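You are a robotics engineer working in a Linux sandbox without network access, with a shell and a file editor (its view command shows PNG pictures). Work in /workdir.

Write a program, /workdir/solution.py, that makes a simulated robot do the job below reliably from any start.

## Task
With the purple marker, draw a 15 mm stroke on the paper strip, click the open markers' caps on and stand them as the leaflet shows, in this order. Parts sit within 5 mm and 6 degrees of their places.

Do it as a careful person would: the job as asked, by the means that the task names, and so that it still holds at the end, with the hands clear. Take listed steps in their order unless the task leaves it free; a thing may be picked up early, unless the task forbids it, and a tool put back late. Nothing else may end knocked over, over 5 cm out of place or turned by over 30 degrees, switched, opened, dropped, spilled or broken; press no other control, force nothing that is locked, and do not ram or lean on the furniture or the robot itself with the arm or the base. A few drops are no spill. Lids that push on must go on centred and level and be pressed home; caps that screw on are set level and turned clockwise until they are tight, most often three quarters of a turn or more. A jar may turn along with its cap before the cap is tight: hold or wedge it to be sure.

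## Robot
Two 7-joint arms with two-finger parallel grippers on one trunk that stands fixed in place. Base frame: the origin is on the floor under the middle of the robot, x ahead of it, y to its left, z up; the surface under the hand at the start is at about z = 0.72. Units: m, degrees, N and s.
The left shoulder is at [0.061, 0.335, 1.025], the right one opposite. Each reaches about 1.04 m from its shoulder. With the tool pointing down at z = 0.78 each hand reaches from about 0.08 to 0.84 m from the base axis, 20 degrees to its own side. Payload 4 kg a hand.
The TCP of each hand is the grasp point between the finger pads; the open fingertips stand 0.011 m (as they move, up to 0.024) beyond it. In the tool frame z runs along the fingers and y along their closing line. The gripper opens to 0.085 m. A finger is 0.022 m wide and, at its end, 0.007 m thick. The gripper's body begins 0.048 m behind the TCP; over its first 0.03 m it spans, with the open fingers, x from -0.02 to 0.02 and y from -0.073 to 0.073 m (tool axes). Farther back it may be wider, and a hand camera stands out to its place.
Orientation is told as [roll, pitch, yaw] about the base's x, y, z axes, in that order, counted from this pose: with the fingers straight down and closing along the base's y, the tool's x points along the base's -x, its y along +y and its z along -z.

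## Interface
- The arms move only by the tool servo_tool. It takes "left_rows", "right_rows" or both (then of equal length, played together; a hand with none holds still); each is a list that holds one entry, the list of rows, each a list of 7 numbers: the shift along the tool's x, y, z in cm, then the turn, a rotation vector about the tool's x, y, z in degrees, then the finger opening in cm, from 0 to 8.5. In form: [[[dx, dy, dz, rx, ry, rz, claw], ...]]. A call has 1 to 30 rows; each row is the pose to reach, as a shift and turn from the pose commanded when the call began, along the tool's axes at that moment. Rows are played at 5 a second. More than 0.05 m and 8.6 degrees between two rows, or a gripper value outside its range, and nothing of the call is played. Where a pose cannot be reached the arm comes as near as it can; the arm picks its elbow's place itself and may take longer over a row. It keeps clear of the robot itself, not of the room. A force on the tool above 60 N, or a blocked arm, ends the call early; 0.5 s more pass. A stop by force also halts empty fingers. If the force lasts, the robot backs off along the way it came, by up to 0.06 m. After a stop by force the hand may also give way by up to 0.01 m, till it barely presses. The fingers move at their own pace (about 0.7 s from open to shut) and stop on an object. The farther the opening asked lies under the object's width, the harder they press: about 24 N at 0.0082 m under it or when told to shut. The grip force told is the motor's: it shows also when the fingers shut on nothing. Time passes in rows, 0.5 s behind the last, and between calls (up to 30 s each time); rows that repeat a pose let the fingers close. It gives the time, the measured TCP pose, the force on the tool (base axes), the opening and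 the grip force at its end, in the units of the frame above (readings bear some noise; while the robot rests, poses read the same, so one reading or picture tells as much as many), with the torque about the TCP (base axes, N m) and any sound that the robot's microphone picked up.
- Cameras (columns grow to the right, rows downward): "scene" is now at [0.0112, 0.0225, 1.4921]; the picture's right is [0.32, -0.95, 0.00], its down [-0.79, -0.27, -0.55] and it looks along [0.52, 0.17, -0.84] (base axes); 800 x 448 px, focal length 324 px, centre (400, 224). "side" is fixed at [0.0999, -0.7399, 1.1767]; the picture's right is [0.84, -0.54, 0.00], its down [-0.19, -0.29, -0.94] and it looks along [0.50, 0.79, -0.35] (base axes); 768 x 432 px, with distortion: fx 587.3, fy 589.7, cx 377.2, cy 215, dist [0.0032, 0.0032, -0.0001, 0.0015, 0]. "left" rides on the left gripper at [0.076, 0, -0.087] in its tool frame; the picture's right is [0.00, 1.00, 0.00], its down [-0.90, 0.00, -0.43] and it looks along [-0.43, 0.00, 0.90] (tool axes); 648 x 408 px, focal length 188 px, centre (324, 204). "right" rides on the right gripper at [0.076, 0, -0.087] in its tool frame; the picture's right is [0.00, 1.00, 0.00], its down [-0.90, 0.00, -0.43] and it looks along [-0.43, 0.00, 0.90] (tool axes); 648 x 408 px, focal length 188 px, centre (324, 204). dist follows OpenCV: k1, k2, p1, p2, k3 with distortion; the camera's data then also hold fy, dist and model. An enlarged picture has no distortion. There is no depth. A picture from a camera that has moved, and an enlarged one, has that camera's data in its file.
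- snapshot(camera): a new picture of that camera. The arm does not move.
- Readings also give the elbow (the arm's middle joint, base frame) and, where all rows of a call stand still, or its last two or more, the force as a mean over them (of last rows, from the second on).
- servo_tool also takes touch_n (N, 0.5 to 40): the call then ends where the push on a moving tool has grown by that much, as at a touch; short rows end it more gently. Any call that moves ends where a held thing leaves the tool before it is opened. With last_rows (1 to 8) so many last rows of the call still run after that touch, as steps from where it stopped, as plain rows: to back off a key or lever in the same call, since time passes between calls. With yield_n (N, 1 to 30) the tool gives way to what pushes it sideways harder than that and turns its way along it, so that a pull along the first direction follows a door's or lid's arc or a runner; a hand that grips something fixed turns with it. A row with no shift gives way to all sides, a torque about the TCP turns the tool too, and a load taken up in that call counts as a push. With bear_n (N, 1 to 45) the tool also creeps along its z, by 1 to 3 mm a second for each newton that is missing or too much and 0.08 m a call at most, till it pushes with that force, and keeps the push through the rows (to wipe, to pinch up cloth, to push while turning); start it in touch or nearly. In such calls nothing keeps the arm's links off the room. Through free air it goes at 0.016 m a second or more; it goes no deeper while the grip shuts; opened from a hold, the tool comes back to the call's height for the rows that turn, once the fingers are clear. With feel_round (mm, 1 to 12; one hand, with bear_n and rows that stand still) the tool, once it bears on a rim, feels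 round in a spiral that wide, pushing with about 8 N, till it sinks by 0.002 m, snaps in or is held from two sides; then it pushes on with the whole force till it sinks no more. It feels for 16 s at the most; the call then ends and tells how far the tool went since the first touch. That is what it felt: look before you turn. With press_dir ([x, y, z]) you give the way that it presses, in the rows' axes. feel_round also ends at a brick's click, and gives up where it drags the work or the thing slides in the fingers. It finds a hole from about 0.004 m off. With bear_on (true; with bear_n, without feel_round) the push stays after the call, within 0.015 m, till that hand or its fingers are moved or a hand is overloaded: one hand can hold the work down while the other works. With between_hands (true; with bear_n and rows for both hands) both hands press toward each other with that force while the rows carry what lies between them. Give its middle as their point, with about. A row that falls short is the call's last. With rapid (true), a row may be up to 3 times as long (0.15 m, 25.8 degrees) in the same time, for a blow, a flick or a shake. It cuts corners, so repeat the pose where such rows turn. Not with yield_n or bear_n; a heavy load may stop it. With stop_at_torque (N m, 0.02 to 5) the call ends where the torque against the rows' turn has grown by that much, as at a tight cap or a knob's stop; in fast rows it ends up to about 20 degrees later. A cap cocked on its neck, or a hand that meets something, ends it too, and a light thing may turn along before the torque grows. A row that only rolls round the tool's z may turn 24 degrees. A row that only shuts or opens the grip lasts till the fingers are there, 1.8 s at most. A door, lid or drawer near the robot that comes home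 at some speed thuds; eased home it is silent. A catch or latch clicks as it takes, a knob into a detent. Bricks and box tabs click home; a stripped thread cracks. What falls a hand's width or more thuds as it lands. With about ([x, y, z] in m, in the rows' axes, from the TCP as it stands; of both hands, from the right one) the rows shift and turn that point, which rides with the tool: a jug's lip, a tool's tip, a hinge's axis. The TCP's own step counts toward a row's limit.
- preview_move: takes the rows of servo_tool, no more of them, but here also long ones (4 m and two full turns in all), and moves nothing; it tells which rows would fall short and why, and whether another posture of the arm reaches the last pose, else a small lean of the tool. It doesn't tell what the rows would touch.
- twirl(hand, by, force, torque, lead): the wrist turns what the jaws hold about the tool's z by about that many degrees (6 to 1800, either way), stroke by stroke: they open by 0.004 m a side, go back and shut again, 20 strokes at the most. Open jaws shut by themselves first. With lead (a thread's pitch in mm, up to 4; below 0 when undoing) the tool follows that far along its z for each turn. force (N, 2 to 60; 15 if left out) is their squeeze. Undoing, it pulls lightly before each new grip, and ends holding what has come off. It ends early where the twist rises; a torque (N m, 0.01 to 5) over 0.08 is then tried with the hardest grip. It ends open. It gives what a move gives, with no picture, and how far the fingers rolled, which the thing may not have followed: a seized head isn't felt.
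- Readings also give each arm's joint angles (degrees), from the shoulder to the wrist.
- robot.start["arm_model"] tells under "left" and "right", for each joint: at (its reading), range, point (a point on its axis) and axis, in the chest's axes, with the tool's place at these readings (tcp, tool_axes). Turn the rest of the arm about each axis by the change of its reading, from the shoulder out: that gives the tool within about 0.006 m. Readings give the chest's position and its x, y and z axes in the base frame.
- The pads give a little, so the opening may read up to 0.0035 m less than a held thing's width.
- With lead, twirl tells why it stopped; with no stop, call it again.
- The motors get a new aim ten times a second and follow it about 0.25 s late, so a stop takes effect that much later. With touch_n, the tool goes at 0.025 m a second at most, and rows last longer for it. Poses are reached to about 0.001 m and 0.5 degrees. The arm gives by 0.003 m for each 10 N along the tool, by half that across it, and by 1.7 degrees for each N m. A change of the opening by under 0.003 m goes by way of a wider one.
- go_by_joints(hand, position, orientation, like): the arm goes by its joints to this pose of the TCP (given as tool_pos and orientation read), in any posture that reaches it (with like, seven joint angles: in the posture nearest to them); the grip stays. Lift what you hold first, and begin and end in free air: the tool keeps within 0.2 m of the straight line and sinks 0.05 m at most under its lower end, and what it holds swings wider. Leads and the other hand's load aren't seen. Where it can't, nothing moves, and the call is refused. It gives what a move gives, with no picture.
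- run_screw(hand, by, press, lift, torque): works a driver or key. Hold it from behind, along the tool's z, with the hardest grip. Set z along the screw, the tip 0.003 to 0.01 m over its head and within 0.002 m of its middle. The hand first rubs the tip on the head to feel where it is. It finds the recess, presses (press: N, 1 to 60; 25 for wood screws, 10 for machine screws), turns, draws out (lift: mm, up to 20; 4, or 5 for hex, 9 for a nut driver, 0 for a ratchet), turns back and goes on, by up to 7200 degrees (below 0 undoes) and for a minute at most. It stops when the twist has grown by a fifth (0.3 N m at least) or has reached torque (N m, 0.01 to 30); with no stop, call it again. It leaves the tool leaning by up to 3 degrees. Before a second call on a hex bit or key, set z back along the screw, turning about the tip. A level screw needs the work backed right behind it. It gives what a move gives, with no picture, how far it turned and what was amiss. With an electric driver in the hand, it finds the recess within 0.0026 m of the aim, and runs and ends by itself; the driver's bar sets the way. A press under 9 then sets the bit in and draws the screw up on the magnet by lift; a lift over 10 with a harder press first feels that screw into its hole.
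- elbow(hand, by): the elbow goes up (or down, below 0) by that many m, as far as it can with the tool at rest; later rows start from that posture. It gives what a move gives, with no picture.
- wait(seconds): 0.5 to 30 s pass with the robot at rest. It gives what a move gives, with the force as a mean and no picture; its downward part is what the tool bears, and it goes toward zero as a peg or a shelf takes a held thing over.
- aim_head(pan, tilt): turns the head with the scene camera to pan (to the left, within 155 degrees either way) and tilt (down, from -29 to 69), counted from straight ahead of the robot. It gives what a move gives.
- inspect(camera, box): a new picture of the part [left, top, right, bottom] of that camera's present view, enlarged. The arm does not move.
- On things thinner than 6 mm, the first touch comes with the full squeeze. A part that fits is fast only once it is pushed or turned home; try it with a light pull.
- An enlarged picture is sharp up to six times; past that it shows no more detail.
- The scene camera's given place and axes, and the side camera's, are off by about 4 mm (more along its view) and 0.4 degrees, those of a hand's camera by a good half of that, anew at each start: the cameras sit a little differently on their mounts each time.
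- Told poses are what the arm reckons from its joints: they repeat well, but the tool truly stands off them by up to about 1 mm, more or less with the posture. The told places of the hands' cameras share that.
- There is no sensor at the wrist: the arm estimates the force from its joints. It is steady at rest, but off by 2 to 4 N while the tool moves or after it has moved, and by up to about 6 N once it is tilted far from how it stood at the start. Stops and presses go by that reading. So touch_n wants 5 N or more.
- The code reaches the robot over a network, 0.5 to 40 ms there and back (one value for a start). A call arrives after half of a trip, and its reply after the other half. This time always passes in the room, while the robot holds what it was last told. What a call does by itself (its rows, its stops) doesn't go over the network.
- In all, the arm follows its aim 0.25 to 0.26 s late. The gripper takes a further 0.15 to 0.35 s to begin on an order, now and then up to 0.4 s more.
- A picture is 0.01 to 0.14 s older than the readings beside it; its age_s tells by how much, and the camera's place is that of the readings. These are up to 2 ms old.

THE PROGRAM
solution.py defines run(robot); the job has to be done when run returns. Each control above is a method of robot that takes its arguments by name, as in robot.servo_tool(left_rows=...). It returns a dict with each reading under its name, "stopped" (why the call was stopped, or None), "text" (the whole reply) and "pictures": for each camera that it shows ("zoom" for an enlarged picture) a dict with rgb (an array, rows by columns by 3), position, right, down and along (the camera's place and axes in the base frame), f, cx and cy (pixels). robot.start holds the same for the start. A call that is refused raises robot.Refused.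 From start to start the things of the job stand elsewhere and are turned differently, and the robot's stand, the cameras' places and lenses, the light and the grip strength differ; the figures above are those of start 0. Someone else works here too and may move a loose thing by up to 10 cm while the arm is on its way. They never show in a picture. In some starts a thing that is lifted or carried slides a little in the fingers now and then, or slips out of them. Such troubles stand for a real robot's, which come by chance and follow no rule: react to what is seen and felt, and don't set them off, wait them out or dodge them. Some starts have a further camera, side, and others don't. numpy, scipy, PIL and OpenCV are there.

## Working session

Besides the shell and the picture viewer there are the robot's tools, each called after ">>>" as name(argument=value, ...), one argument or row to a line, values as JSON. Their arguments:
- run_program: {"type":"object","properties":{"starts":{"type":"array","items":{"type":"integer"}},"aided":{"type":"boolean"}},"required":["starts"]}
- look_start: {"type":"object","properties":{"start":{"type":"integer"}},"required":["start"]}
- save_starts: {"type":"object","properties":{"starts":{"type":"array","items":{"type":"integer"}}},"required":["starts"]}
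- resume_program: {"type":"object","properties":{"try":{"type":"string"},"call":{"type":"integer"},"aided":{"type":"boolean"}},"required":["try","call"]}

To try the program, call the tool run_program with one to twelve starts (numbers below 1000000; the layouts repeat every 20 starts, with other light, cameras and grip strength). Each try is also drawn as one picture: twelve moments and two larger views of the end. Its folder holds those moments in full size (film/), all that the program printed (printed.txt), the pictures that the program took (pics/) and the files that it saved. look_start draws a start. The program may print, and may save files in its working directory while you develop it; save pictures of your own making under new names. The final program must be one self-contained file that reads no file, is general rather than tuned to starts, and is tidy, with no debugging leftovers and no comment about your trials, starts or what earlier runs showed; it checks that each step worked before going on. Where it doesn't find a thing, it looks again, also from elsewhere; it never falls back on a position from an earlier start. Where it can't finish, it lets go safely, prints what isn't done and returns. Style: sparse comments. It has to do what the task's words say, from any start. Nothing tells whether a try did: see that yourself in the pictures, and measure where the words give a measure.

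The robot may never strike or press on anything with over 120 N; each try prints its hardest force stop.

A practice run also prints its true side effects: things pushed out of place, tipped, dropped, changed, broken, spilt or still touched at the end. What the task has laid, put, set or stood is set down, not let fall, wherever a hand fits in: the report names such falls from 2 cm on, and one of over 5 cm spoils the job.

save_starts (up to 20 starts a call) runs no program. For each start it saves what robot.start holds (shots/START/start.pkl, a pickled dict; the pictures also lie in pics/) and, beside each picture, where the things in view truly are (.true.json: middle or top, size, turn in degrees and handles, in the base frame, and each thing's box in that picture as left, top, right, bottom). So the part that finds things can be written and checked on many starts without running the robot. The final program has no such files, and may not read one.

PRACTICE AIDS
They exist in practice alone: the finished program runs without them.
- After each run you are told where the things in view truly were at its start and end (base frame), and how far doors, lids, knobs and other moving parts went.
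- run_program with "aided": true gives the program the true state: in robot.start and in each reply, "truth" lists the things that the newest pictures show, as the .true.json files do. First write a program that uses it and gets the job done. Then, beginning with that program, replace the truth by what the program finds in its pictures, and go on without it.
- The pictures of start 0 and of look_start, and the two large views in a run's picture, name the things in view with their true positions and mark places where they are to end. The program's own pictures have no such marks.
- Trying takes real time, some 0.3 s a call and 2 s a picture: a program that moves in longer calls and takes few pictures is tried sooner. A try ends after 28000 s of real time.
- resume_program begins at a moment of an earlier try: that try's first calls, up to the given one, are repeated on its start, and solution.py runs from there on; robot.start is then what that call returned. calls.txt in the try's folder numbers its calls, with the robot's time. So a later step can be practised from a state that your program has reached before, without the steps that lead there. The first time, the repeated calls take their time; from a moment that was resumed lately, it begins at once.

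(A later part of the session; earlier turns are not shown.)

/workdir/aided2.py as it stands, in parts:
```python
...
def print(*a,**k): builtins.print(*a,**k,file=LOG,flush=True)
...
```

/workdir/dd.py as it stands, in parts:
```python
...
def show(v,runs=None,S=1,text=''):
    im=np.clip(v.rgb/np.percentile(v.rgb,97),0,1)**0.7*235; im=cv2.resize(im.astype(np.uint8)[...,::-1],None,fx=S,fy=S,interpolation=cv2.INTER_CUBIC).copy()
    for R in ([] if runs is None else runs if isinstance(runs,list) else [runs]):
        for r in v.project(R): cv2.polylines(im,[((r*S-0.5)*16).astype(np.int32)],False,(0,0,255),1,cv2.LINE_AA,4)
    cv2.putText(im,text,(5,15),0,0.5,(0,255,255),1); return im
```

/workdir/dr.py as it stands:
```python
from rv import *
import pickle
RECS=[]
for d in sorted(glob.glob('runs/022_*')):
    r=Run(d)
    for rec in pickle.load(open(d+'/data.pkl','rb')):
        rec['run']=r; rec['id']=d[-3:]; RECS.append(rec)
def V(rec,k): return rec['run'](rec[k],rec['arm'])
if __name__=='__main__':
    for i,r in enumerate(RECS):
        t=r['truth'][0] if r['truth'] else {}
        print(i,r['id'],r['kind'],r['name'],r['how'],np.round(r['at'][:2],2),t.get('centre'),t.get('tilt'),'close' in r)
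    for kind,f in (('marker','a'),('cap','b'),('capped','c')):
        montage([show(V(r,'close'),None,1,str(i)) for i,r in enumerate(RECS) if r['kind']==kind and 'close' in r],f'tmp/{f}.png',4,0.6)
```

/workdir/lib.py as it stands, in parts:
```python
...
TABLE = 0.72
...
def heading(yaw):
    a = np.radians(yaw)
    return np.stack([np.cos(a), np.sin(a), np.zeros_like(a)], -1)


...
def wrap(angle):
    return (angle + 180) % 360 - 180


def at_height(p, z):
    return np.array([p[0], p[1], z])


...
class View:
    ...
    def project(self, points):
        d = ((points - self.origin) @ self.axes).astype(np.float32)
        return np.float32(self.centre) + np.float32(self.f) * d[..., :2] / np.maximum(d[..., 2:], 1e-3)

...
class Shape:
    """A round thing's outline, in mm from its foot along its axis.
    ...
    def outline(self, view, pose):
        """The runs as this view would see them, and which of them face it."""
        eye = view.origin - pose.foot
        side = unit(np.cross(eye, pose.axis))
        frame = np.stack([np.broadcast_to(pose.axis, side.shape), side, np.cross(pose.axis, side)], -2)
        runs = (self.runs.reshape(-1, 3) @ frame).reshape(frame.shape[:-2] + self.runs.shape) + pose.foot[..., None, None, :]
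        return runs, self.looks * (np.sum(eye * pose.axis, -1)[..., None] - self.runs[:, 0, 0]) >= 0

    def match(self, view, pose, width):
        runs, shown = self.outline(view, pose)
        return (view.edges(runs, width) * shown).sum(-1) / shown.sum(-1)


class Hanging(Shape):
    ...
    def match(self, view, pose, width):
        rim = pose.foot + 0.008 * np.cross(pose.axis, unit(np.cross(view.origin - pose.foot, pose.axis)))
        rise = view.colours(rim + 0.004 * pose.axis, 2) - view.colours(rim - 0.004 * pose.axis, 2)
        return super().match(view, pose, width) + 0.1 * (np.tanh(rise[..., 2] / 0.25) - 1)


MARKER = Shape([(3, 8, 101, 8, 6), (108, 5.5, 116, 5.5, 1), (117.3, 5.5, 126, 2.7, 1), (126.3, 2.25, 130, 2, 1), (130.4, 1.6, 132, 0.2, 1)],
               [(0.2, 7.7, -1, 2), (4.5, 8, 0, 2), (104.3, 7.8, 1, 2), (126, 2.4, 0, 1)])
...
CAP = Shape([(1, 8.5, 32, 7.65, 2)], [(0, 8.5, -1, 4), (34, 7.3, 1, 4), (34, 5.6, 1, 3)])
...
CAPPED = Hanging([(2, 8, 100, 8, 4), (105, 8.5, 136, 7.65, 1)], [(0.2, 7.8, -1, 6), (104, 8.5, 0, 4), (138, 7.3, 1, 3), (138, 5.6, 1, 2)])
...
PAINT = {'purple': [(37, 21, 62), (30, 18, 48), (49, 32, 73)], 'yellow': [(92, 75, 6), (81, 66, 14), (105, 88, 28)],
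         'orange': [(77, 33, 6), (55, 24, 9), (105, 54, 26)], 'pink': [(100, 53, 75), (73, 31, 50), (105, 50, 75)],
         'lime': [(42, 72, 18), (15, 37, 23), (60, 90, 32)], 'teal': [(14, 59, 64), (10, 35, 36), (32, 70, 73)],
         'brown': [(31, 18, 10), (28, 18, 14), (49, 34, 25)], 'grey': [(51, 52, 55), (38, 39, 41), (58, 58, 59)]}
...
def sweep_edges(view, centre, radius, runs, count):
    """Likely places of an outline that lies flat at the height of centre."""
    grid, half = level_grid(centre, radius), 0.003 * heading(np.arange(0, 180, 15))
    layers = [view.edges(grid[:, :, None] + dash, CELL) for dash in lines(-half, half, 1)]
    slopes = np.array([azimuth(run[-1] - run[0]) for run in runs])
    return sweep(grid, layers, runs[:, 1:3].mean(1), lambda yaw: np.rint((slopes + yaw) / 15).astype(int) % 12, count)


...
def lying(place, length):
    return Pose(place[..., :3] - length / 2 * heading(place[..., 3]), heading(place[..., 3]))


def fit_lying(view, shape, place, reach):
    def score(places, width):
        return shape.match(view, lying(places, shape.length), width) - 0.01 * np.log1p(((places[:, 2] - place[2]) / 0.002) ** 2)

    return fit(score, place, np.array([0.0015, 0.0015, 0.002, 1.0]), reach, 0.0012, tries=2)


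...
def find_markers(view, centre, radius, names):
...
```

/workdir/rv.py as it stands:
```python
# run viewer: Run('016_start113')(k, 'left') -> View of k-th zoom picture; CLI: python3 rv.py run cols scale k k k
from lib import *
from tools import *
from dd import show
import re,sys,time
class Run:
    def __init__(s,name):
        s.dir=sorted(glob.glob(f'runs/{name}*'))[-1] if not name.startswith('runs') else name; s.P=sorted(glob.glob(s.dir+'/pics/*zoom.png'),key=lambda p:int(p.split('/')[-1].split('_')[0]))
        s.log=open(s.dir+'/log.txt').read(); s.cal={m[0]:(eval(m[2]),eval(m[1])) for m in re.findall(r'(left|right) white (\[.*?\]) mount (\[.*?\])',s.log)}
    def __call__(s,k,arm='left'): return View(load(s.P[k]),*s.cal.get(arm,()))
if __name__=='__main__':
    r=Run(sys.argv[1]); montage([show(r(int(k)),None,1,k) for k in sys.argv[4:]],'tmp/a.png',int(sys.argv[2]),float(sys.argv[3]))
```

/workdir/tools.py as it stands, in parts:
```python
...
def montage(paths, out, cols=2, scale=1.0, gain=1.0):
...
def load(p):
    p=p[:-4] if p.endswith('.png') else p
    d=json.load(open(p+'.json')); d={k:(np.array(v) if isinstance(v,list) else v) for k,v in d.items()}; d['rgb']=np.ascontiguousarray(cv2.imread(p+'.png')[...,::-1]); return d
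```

View /workdir/tmp/a.png

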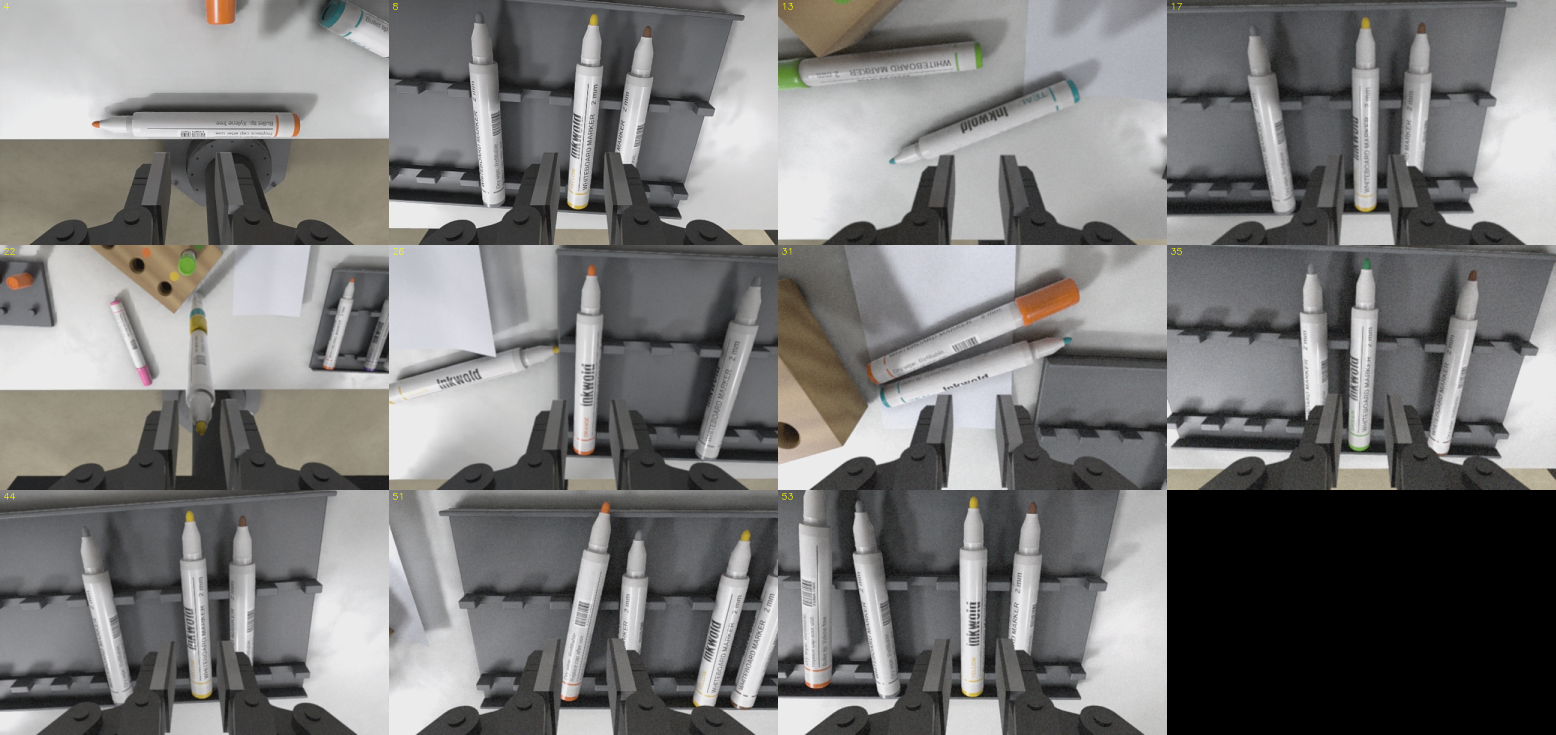

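View /workdir/tmp/b.png

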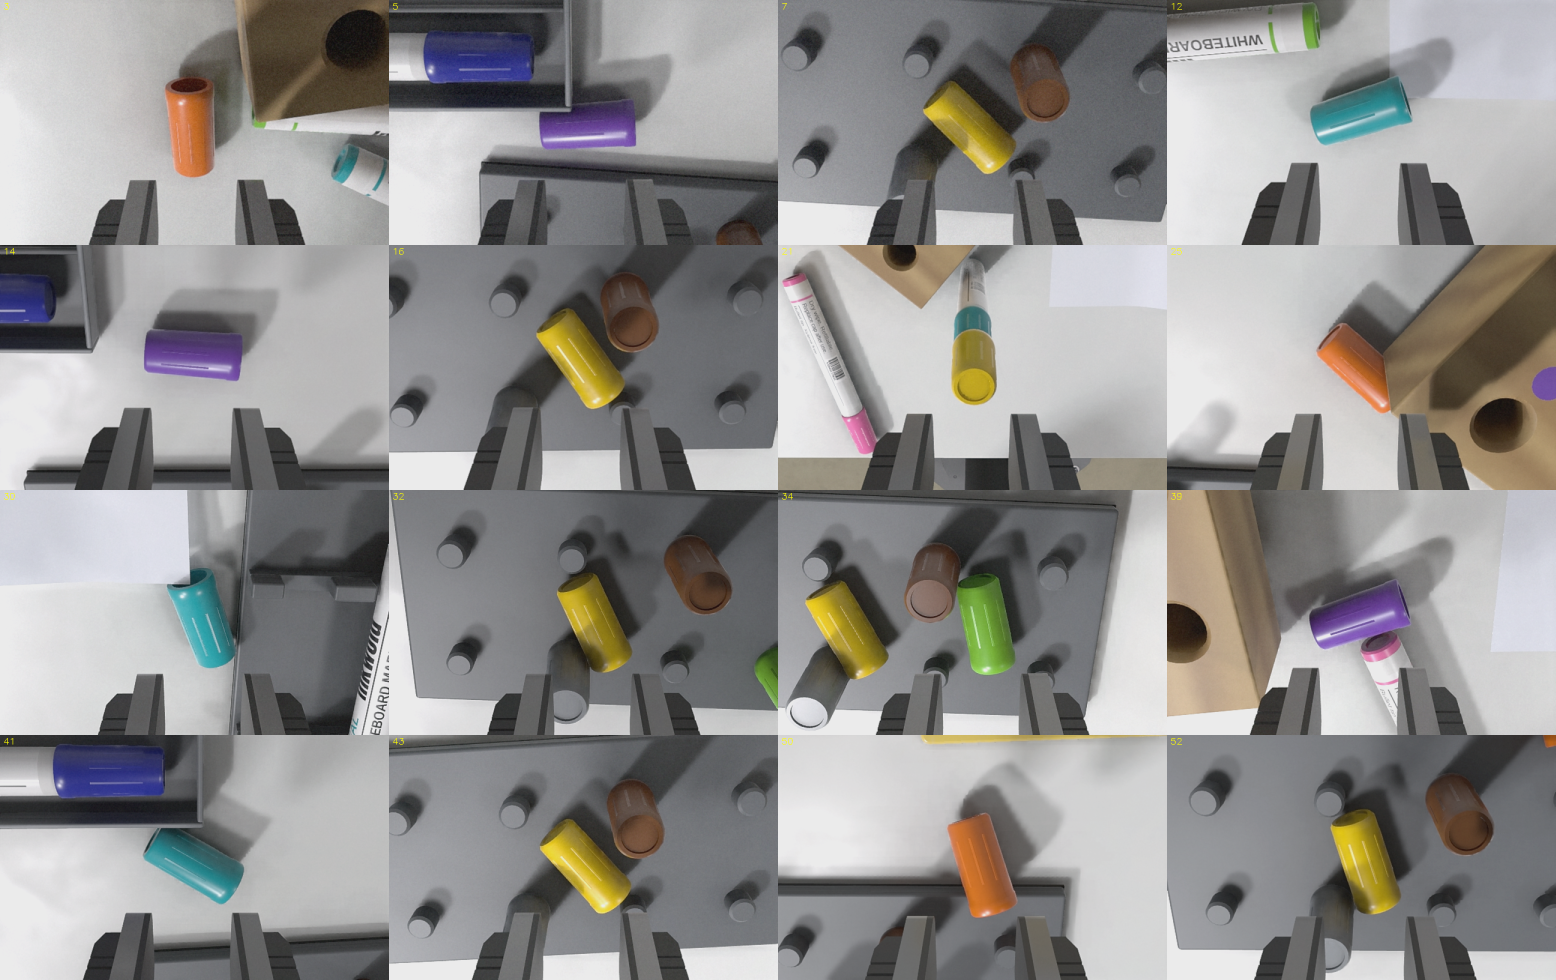

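View /workdir/tmp/c.png

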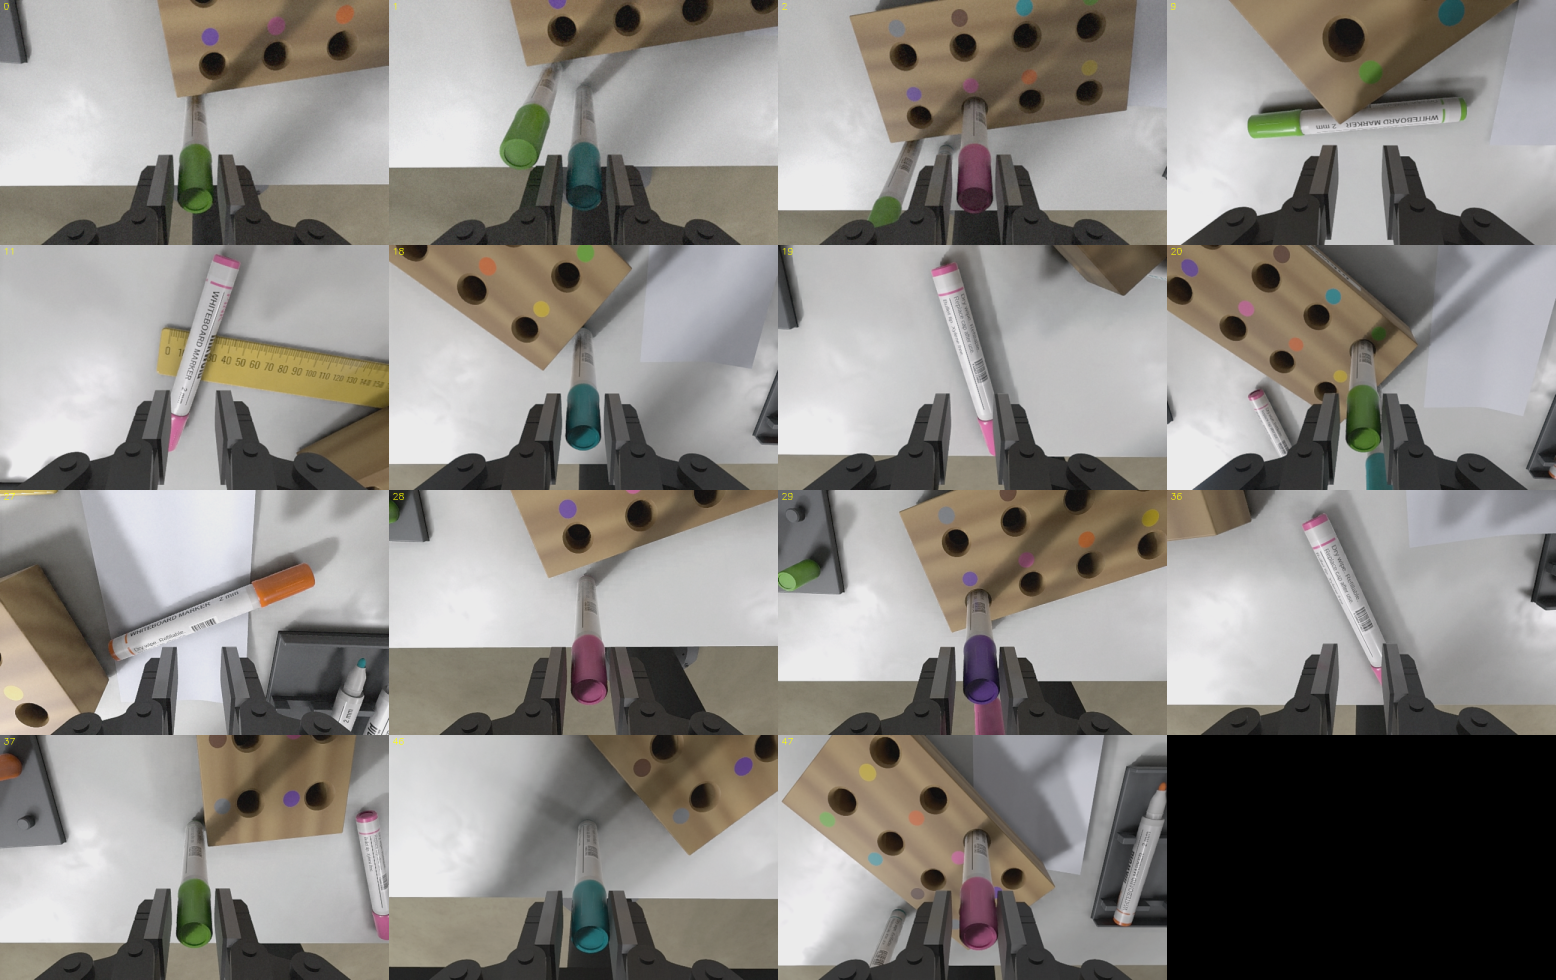

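```bash
cd /workdir && cat > t21.py <<'E'
from dr import *
import lib
lib.note=lambda *a: None
for i in (4,13,31,40,49,51):
    r=RECS[i]; c=np.array(r['truth'][0]['centre'])
    for k,spot,rad in (('wide',at_height(r['at'],TABLE),0.26),('near',c,0.143)):
        if k not in r: continue
        v=V(r,k); t=time.time()
        out=[]
        lib.note=lambda *a: out.append((np.round((a[1][:3]-c)*1000,1),round(a[1][3]),a[2:])) if np.linalg.norm(a[1][:3]-c)<0.03 else None
        f=find_markers(v,spot,rad,list(PAINT))
        print(i,r['name'],k,r['name'] in f,out,round(time.time()-t,1))
E
python3 t21.py; for d in runs/018_start20[026] runs/021_*; do echo $d $(grep -E "grey cap \[" $d/log.txt | tail -1 | cut -d' ' -f4-) '|' $(grep "grey cap close" $d/log.txt | tail -1 | sed 's/.*\] //') '|' $(grep "grey stands" $d/log.txt | sed 's/.*\] //'); done
```

```text
4 orange wide False [] 1.9
4 orange near False [] 1.9
13 teal wide False [] 1.1
13 teal near False [] 1.9
31 teal wide False [] 0.9
31 teal near False [] 1.2
40 purple wide False [] 0.9
40 purple near True [(array([-0.9, -0.7,  8.4]), 11, (0.63, 'purple', 0.17))] 0.6
49 purple wide False [] 1.1
49 purple near False [] 1.8
51 orange wide False [(array([ 1.3,  0.2, -4.6]), -11, (0.74, 'brown', 0.38))] 0.9
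51 orange near True [(array([ 1. , -0.2, -2.4]), -11, (0.74, 'orange', 0.26))] 0.4
runs/018_start200 [0.46, 0.45, 0.21, 0.26] [517.6 508.2 728. ] | 0.4604 0.4875 grey 0.00647 | 0.5308 grey 0.451 grey
runs/018_start202 [0.43, 0.2, 0.24, 0.24] [563.8 455.9 728. ] | 0.4642 0.5179 grey 0.007796 | 0.5352 grey 0.4436 grey
runs/018_start206 [0.46, 0.23, 0.15, 0.16] [530.3 306.9 728. ] | 0.4269 0.5407 grey 0.02369 | 0.4909 grey 0.4381 grey
runs/021_start210 [0.41, 0.27, 0.13, 0.18] [500.4 369.7 728. ] | 0.4113 0.4509 grey 0.03864 | 0.385 grey 0.4234 grey
runs/021_start211 [0.42, 0.27, 0.15, 0.19] [429.8 498.1 728. ] | 0.4058 0.4676 grey 0.01969 | 0.3902 grey 0.3326 grey
runs/021_start212 [0.43, 0.25, 0.27, 0.25] [546.2 516.1 728. ] | 0.4334 0.4935 grey 0.02669 | 0.4516 grey 0.4357 grey
runs/021_start213 [0.49, 0.47, 0.14, 0.24] [609.4 397.5 728. ] | 0.472 0.5092 grey 0.01166 | 0.4985 grey 0.3618 grey
runs/021_start214 [0.47, 0.23, 0.17, 0.04] [533.2 439.6 728. ] | 0.4336 0.5145 grey 0.009134 | 0.4835 grey 0.4395 grey
runs/021_start215 [0.46, 0.2, 0.13, 0.23] [614. 425.7 728. ] | 0.4792 0.5232 grey 0.009941 | 0.5182 grey 0.3568 grey
runs/021_start216 [0.45, 0.2, 0.18, 0.19] [509.8 420.9 728. ] | 0.4184 0.5058 grey 0.007922 | 0.5006 grey 0.4361 grey
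runs/021_start217 [0.46, 0.13, 0.24, 0.15] [541.3 388.6 728. ] | 0.4648 0.5035 grey 0.009642 | 0.4975 grey 0.3869 grey
runs/021_start218 [0.46, 0.19, 0.21, 0.09] [585.4 445. 728. ] | 0.3631 0.3755 grey 0.02587 | 0.5176 grey 0.4425 grey
runs/021_start219 [0.46, 0.39, 0.22, 0.24] [617.7 341. 728. ] | 0.4076 0.5659 grey 0.01852 | 0.4506 grey 0.4551 grey
```

```bash
cd /workdir && cat > t22.py <<'E'
from dr import *
import lib
lib.note=lambda *a: None
SH={'marker':MARKER,'cap':CAP,'capped':CAPPED}
ims=[]
for i,r in enumerate(RECS):
    if not r['truth'] or r['truth'][0]['tilt']<60 or r['truth'][0]['centre'][2]<0.7: continue
    c=np.array(r['truth'][0]['centre']); sh=SH[r['kind']]
    if r['kind']=='marker' and c[2]>0.735: continue
    v=V(r,'close' if 'close' in r else 'near' if 'near' in r else 'wide')
    cands=[np.append(c+(0.003 if r['kind']=='capped' else 0)*heading(y),y) for y in np.arange(-180,180,3.)]
    s=[Shape.match(sh,v,lying(p,sh.length),0.0015) for p in cands]
    best=max((fit_lying(v,sh,cands[k],[1,1,0,1]) for k in np.argsort(s)[-6:]),key=lambda x:x[1])
    r['place']=best[0]; o=[]
    for k,spot,rad in (('wide',at_height(r['at'],TABLE),0.26),('near',c,0.143)):
        if k not in r: continue
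        w=V(r,k); flat=sh.runs*[1,1,0]-[sh.length/2,0,0]
        P=sweep_edges(w,at_height(spot,c[2]),rad,flat,200)
        rank=[j for j,p in enumerate(P) if np.linalg.norm(p[:2]-best[0][:2])<0.008 and abs(wrap(2*(p[3]-best[0][3])))<20]
        o.append((k,rank[:1],round(fit_lying(w,sh,best[0],[2,2,0,1])[1],2),round(fit_lying(w,sh,best[0]+[0,0,0,180],[2,2,0,1])[1],2)))
    print(i,r['kind'],r['name'],'close',round(best[1],2),'rev',round(fit_lying(v,sh,best[0]+[0,0,0,180],[2,2,0,1])[1],2),np.round((best[0][:3]-c)*1000,1),round(best[0][3]),o)
    ims.append(show(v,sh.outline(v,lying(best[0],sh.length))[0],1,str(i)))
montage(ims,'tmp/a.png',6,0.42)
pickle.dump({i:r['place'] for i,r in enumerate(RECS) if 'place' in r},open('tmp/places.pkl','wb'))
E
python3 t22.py
```

```text
3 cap orange close 0.62 rev 0.59 [-2.   0.8 -6.8] 4 [('wide', [], 0.63, 0.63), ('near', [2], 0.61, 0.64)]
4 marker orange close 0.61 rev 0.48 [-0.9  0.   0.9] 90 [('wide', [5], 0.59, 0.41), ('near', [0], 0.66, 0.43)]
5 cap purple close 0.67 rev 0.59 [1.2 0.4 0.3] 93 [('wide', [], 0.61, 0.59), ('near', [], 0.6, 0.57)]
7 cap yellow close 0.69 rev 0.59 [-0.4  0.3 -0.6] 42 [('wide', [5], 0.73, 0.72), ('near', [0], 0.72, 0.73)]
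9 capped lime close 0.49 rev 0.38 [-0.9  4.9 -5.4] 95 [('wide', [23], 0.61, 0.32), ('near', [0], 0.6, 0.35)]
11 capped pink close 0.51 rev 0.53 [-5.8  2.2 -0.4] 163 [('wide', [52], 0.56, 0.4), ('near', [1], 0.49, 0.45)]
12 cap teal close 0.68 rev 0.67 [ 1.2 -1.  -1. ] -73 [('wide', [52], 0.62, 0.64), ('near', [2], 0.55, 0.62)]
13 marker teal close 0.55 rev 0.36 [-1.6 -0.4 -0.4] 114 [('wide', [87], 0.42, 0.35), ('near', [1], 0.48, 0.31)]
14 cap purple close 0.72 rev 0.63 [ 1.2 -0.2 -0.7] 85 [('wide', [50], 0.68, 0.62), ('near', [], 0.67, 0.6)]
16 cap yellow close 0.69 rev 0.6 [ 1.7 -0.6  0.4] 33 [('wide', [], 0.71, 0.72), ('near', [0], 0.7, 0.71)]
19 capped pink close 0.49 rev 0.48 [-5.  -1.2 -1.3] -164 [('wide', [37], 0.53, 0.37), ('near', [0], 0.52, 0.4)]
23 cap purple close 0.7 rev 0.6 [-1.  -1.7  0.1] 108 [('wide', [23], 0.73, 0.65), ('near', [1], 0.7, 0.6)]
25 cap orange close 0.61 rev 0.47 [-1.  -1.6 -0.1] 45 [('wide', [11], 0.67, 0.64), ('near', [0], 0.71, 0.68)]
27 capped orange close 0.63 rev 0.37 [ 1.3 -4.2 -0. ] -67 [('wide', [25], 0.59, 0.34), ('near', [0], 0.6, 0.33)]
30 cap teal close 0.6 rev 0.57 [-4.1 -0.7 -8.2] 18 [('wide', [35], 0.69, 0.68), ('near', [3], 0.64, 0.66)]
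31 marker teal close 0.6 rev 0.44 [-1.3 -0.5 -1.3] -71 [('wide', [7], 0.55, 0.45), ('near', [1], 0.59, 0.42)]
32 cap yellow close 0.68 rev 0.6 [-0.8 -0.3 -0.2] 23 [('wide', [10], 0.72, 0.68), ('near', [], 0.73, 0.7)]
34 cap lime close 0.64 rev 0.52 [-0.3 -0.9 -0.1] 10 [('wide', [32], 0.7, 0.67), ('near', [3], 0.71, 0.66)]
36 capped pink close 0.42 rev 0.5 [-5.1 -1.9 -0.1] -156 [('wide', [49], 0.52, 0.38), ('near', [0], 0.54, 0.41)]
38 capped orange close 0.61 rev 0.36 [ 2.3 -0.9 -2. ] -42 [('wide', [7], 0.63, 0.39), ('near', [1], 0.61, 0.36)]
39 cap purple close 0.64 rev 0.64 [-0.6 -0.3 -0.6] -74 [('wide', [97], 0.58, 0.58), ('near', [], 0.51, 0.59)]
40 marker purple close 0.66 rev 0.43 [ 0.4 -0.8  0.5] 11 [('wide', [2], 0.62, 0.51), ('near', [0], 0.66, 0.43)]
41 cap teal close 0.71 rev 0.6 [-1.8 -0.7 -0.6] 57 [('wide', [22], 0.66, 0.66), ('near', [10], 0.69, 0.64)]
43 cap yellow close 0.68 rev 0.6 [-1.  -0.3  0.4] 40 [('wide', [], 0.73, 0.74), ('near', [0], 0.72, 0.74)]
45 capped lime close 0.58 rev 0.38 [ 1.5 -4.5 -2.1] -83 [('wide', [], 0.3, 0.19), ('near', [0], 0.6, 0.38)]
48 cap purple close 0.62 rev 0.61 [ 0.6 -0.4  0.1] 118 [('wide', [16], 0.69, 0.68), ('near', [0], 0.62, 0.61)]
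49 marker purple close 0.64 rev 0.38 [ 1.1 -0.2  0.7] 38 [('wide', [131], 0.34, 0.33), ('near', [0], 0.64, 0.38)]
50 cap orange close 0.48 rev 0.47 [-2.  -1.2 -1.2] -167 [('wide', [17], 0.66, 0.63), ('near', [], 0.63, 0.62)]
52 cap yellow close 0.7 rev 0.62 [ 0.3 -1.2  0. ] 16 [('wide', [], 0.7, 0.66), ('near', [1], 0.71, 0.66)]
```

View /workdir/tmp/a.png

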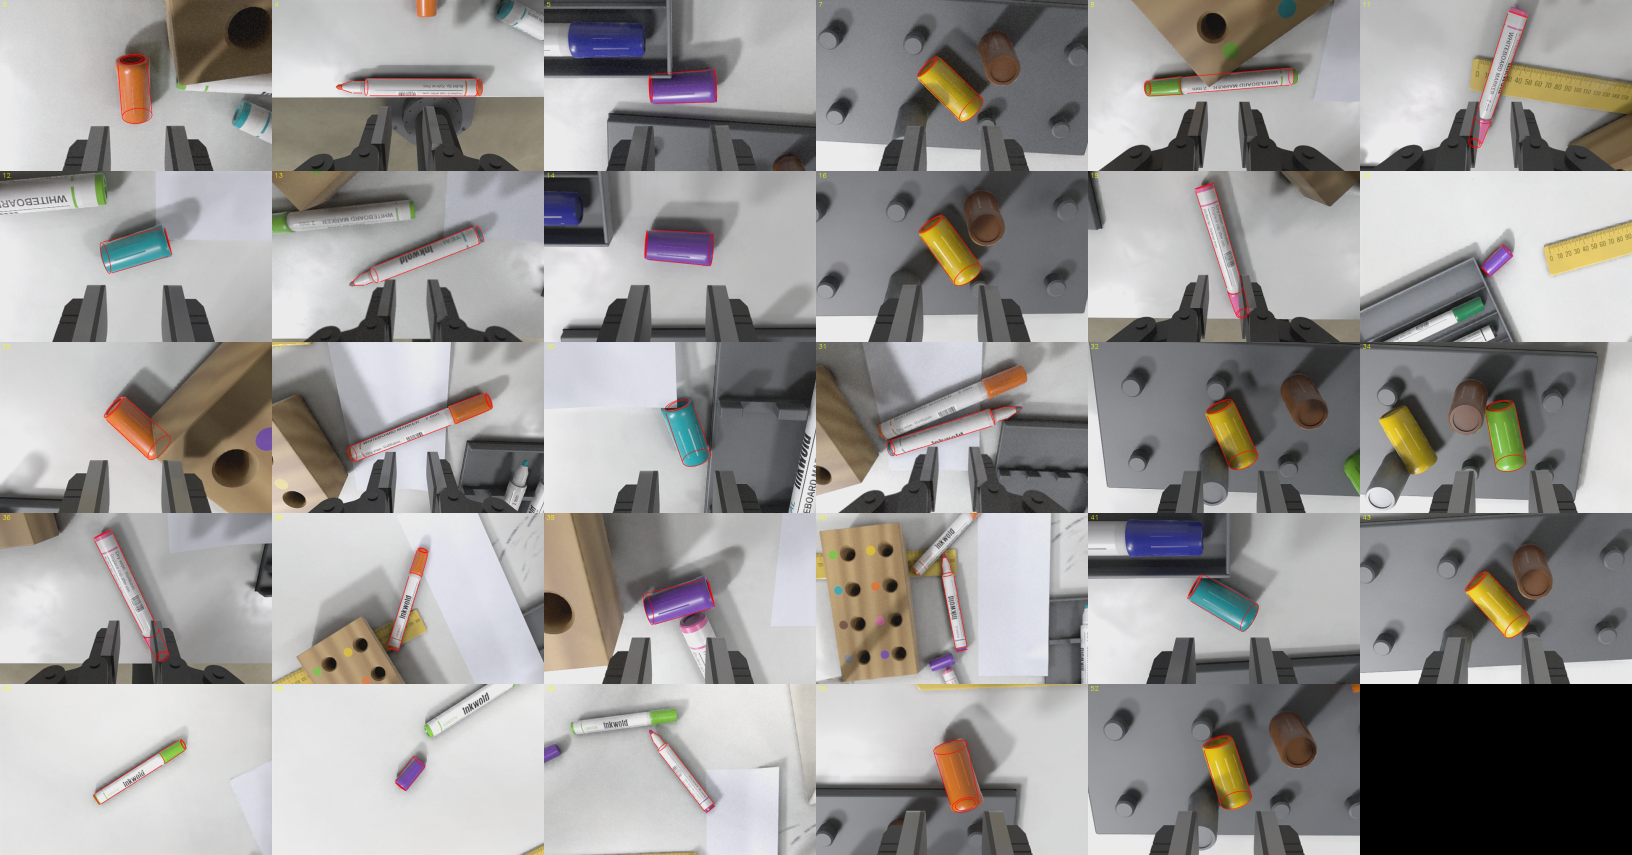

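```bash
cd /workdir && cat > t23.py <<'E'
from dr import *
P=pickle.load(open('tmp/places.pkl','rb'))
ims=[]
for i in (3,7,12,14,30,34,39,41,50,5,25,52):
    r=RECS[i]; v=V(r,'close'); uv=v.project(P[i][:3]).astype(int)
    im=show(v); x,y=uv; im=np.pad(im,((150,150),(150,150),(0,0)))[y+150-120:y+150+120,x+150-120:x+150+120].copy(); cv2.putText(im,str(i),(5,15),0,0.5,(0,255,255),1); ims.append(im)
montage(ims,'tmp/a.png',6,1.1)
E
python3 t23.py
```

```text
(no output)
```

View /workdir/tmp/a.png

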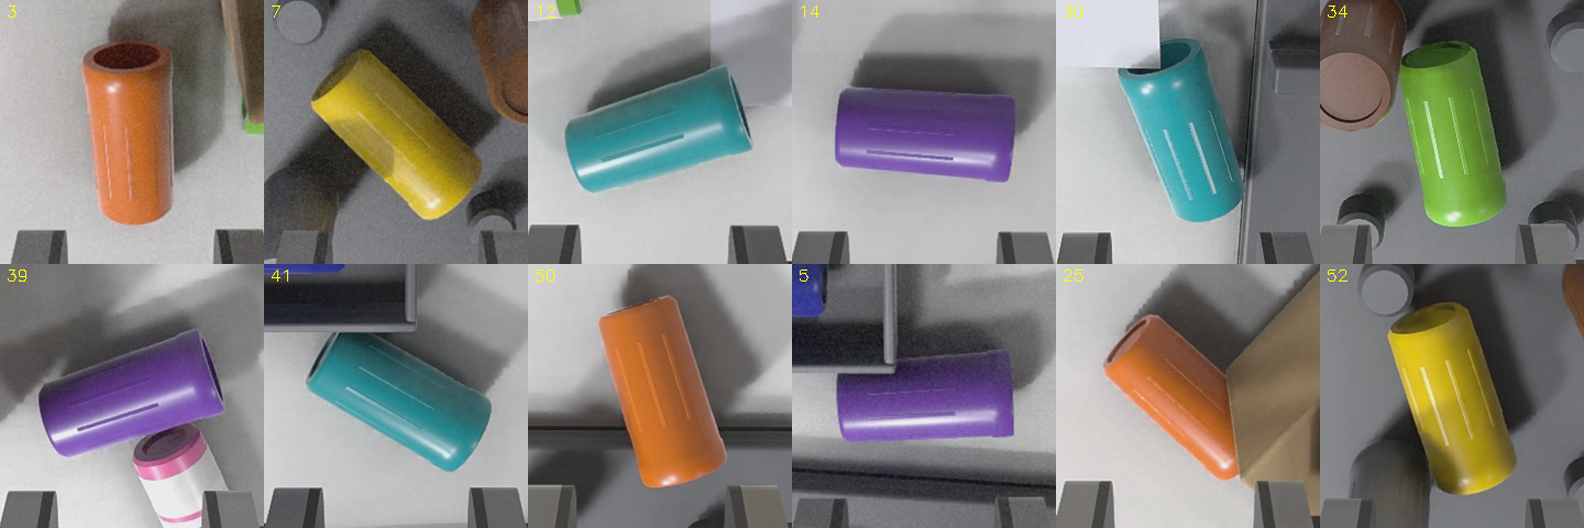

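```bash
cd /workdir && cat > t24.py <<'E'
from dr import *
P=pickle.load(open('tmp/places.pkl','rb'))
for i in (3,12,39,30,50): P[i][3]=wrap(P[i][3]+180)
for i in P: P[i][2]=RECS[i]['truth'][0]['centre'][2]+0.0005
pickle.dump(P,open('tmp/places2.pkl','wb'))
S={'a':Shape([(0.5,8.5,4.5,8.5,1),(7,8.1,32,7.6,3)],[(0,8.3,-1,4),(0,6.9,-1,3),(34,7.3,1,4),(34,5.6,1,3)]),
   'b':Shape([(0.5,8.5,4.5,8.5,2),(7,8.0,32,7.5,4)],[(0,8.3,-1,3),(0,6.7,-1,2),(34,7.2,1,3),(34,5.6,1,2)]),
   'c':Shape([(1,8.5,32,7.65,4)],[(0,8.5,-1,4),(0,6.9,-1,3),(34,7.3,1,4),(34,5.6,1,3)]),
   'd':Shape([(0.5,8.5,5,8.5,2),(8,8.2,32,7.65,4)],[(0,8.3,-1,3),(0,6.9,-1,2),(34,7.3,1,3),(34,5.6,1,2)])}
I=[i for i in P if RECS[i]['kind']=='cap']; print(I)
for k,sh in S.items():
  for dz in (0,1):
    o=[];m=[]
    for i in I:
        r=RECS[i]; v=V(r,'close' if 'close' in r else 'near'); p=P[i].copy()
        if dz: p[2]=0.7285
        a=fit_lying(v,sh,p,[3,3,0,4])[1]; b=fit_lying(v,sh,p+[0,0,0,180],[3,3,0,4])[1]; o.append(int(100*(a-b))); m.append(a)
    print(k,dz,o,round(np.mean(m),3))
E
python3 t24.py
```

```text
[3, 5, 7, 12, 14, 16, 23, 25, 30, 32, 34, 39, 41, 43, 48, 50, 52]
a 0 [3, 6, 7, 0, 6, 9, 5, 8, 1, 9, 8, 1, 7, 9, 0, 2, 9] 0.638
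a 1 [3, 6, 8, 0, 6, 4, 5, 8, 1, 5, 2, 1, 7, 7, 0, 4, 6] 0.62
b 0 [9, 11, 8, 2, 5, 8, 5, 7, 5, 8, 6, 5, 11, 8, -2, 6, 10] 0.638
b 1 [9, 11, 5, 2, 5, 6, 5, 7, 5, 5, 0, 5, 11, 3, -2, 4, 3] 0.622
c 0 [4, 5, 9, 0, 7, 8, 5, 10, 2, 9, 8, 1, 7, 8, 0, 3, 9] 0.642
c 1 [4, 5, 10, 0, 7, 5, 5, 10, 2, 6, 3, 1, 7, 9, 0, 2, 8] 0.626
d 0 [9, 8, 8, 1, 6, 9, 5, 8, 3, 8, 7, 4, 10, 9, -3, 7, 10] 0.647
d 1 [9, 8, 6, 1, 6, 8, 5, 8, 3, 4, 0, 4, 10, 4, -3, 6, 5] 0.63
```

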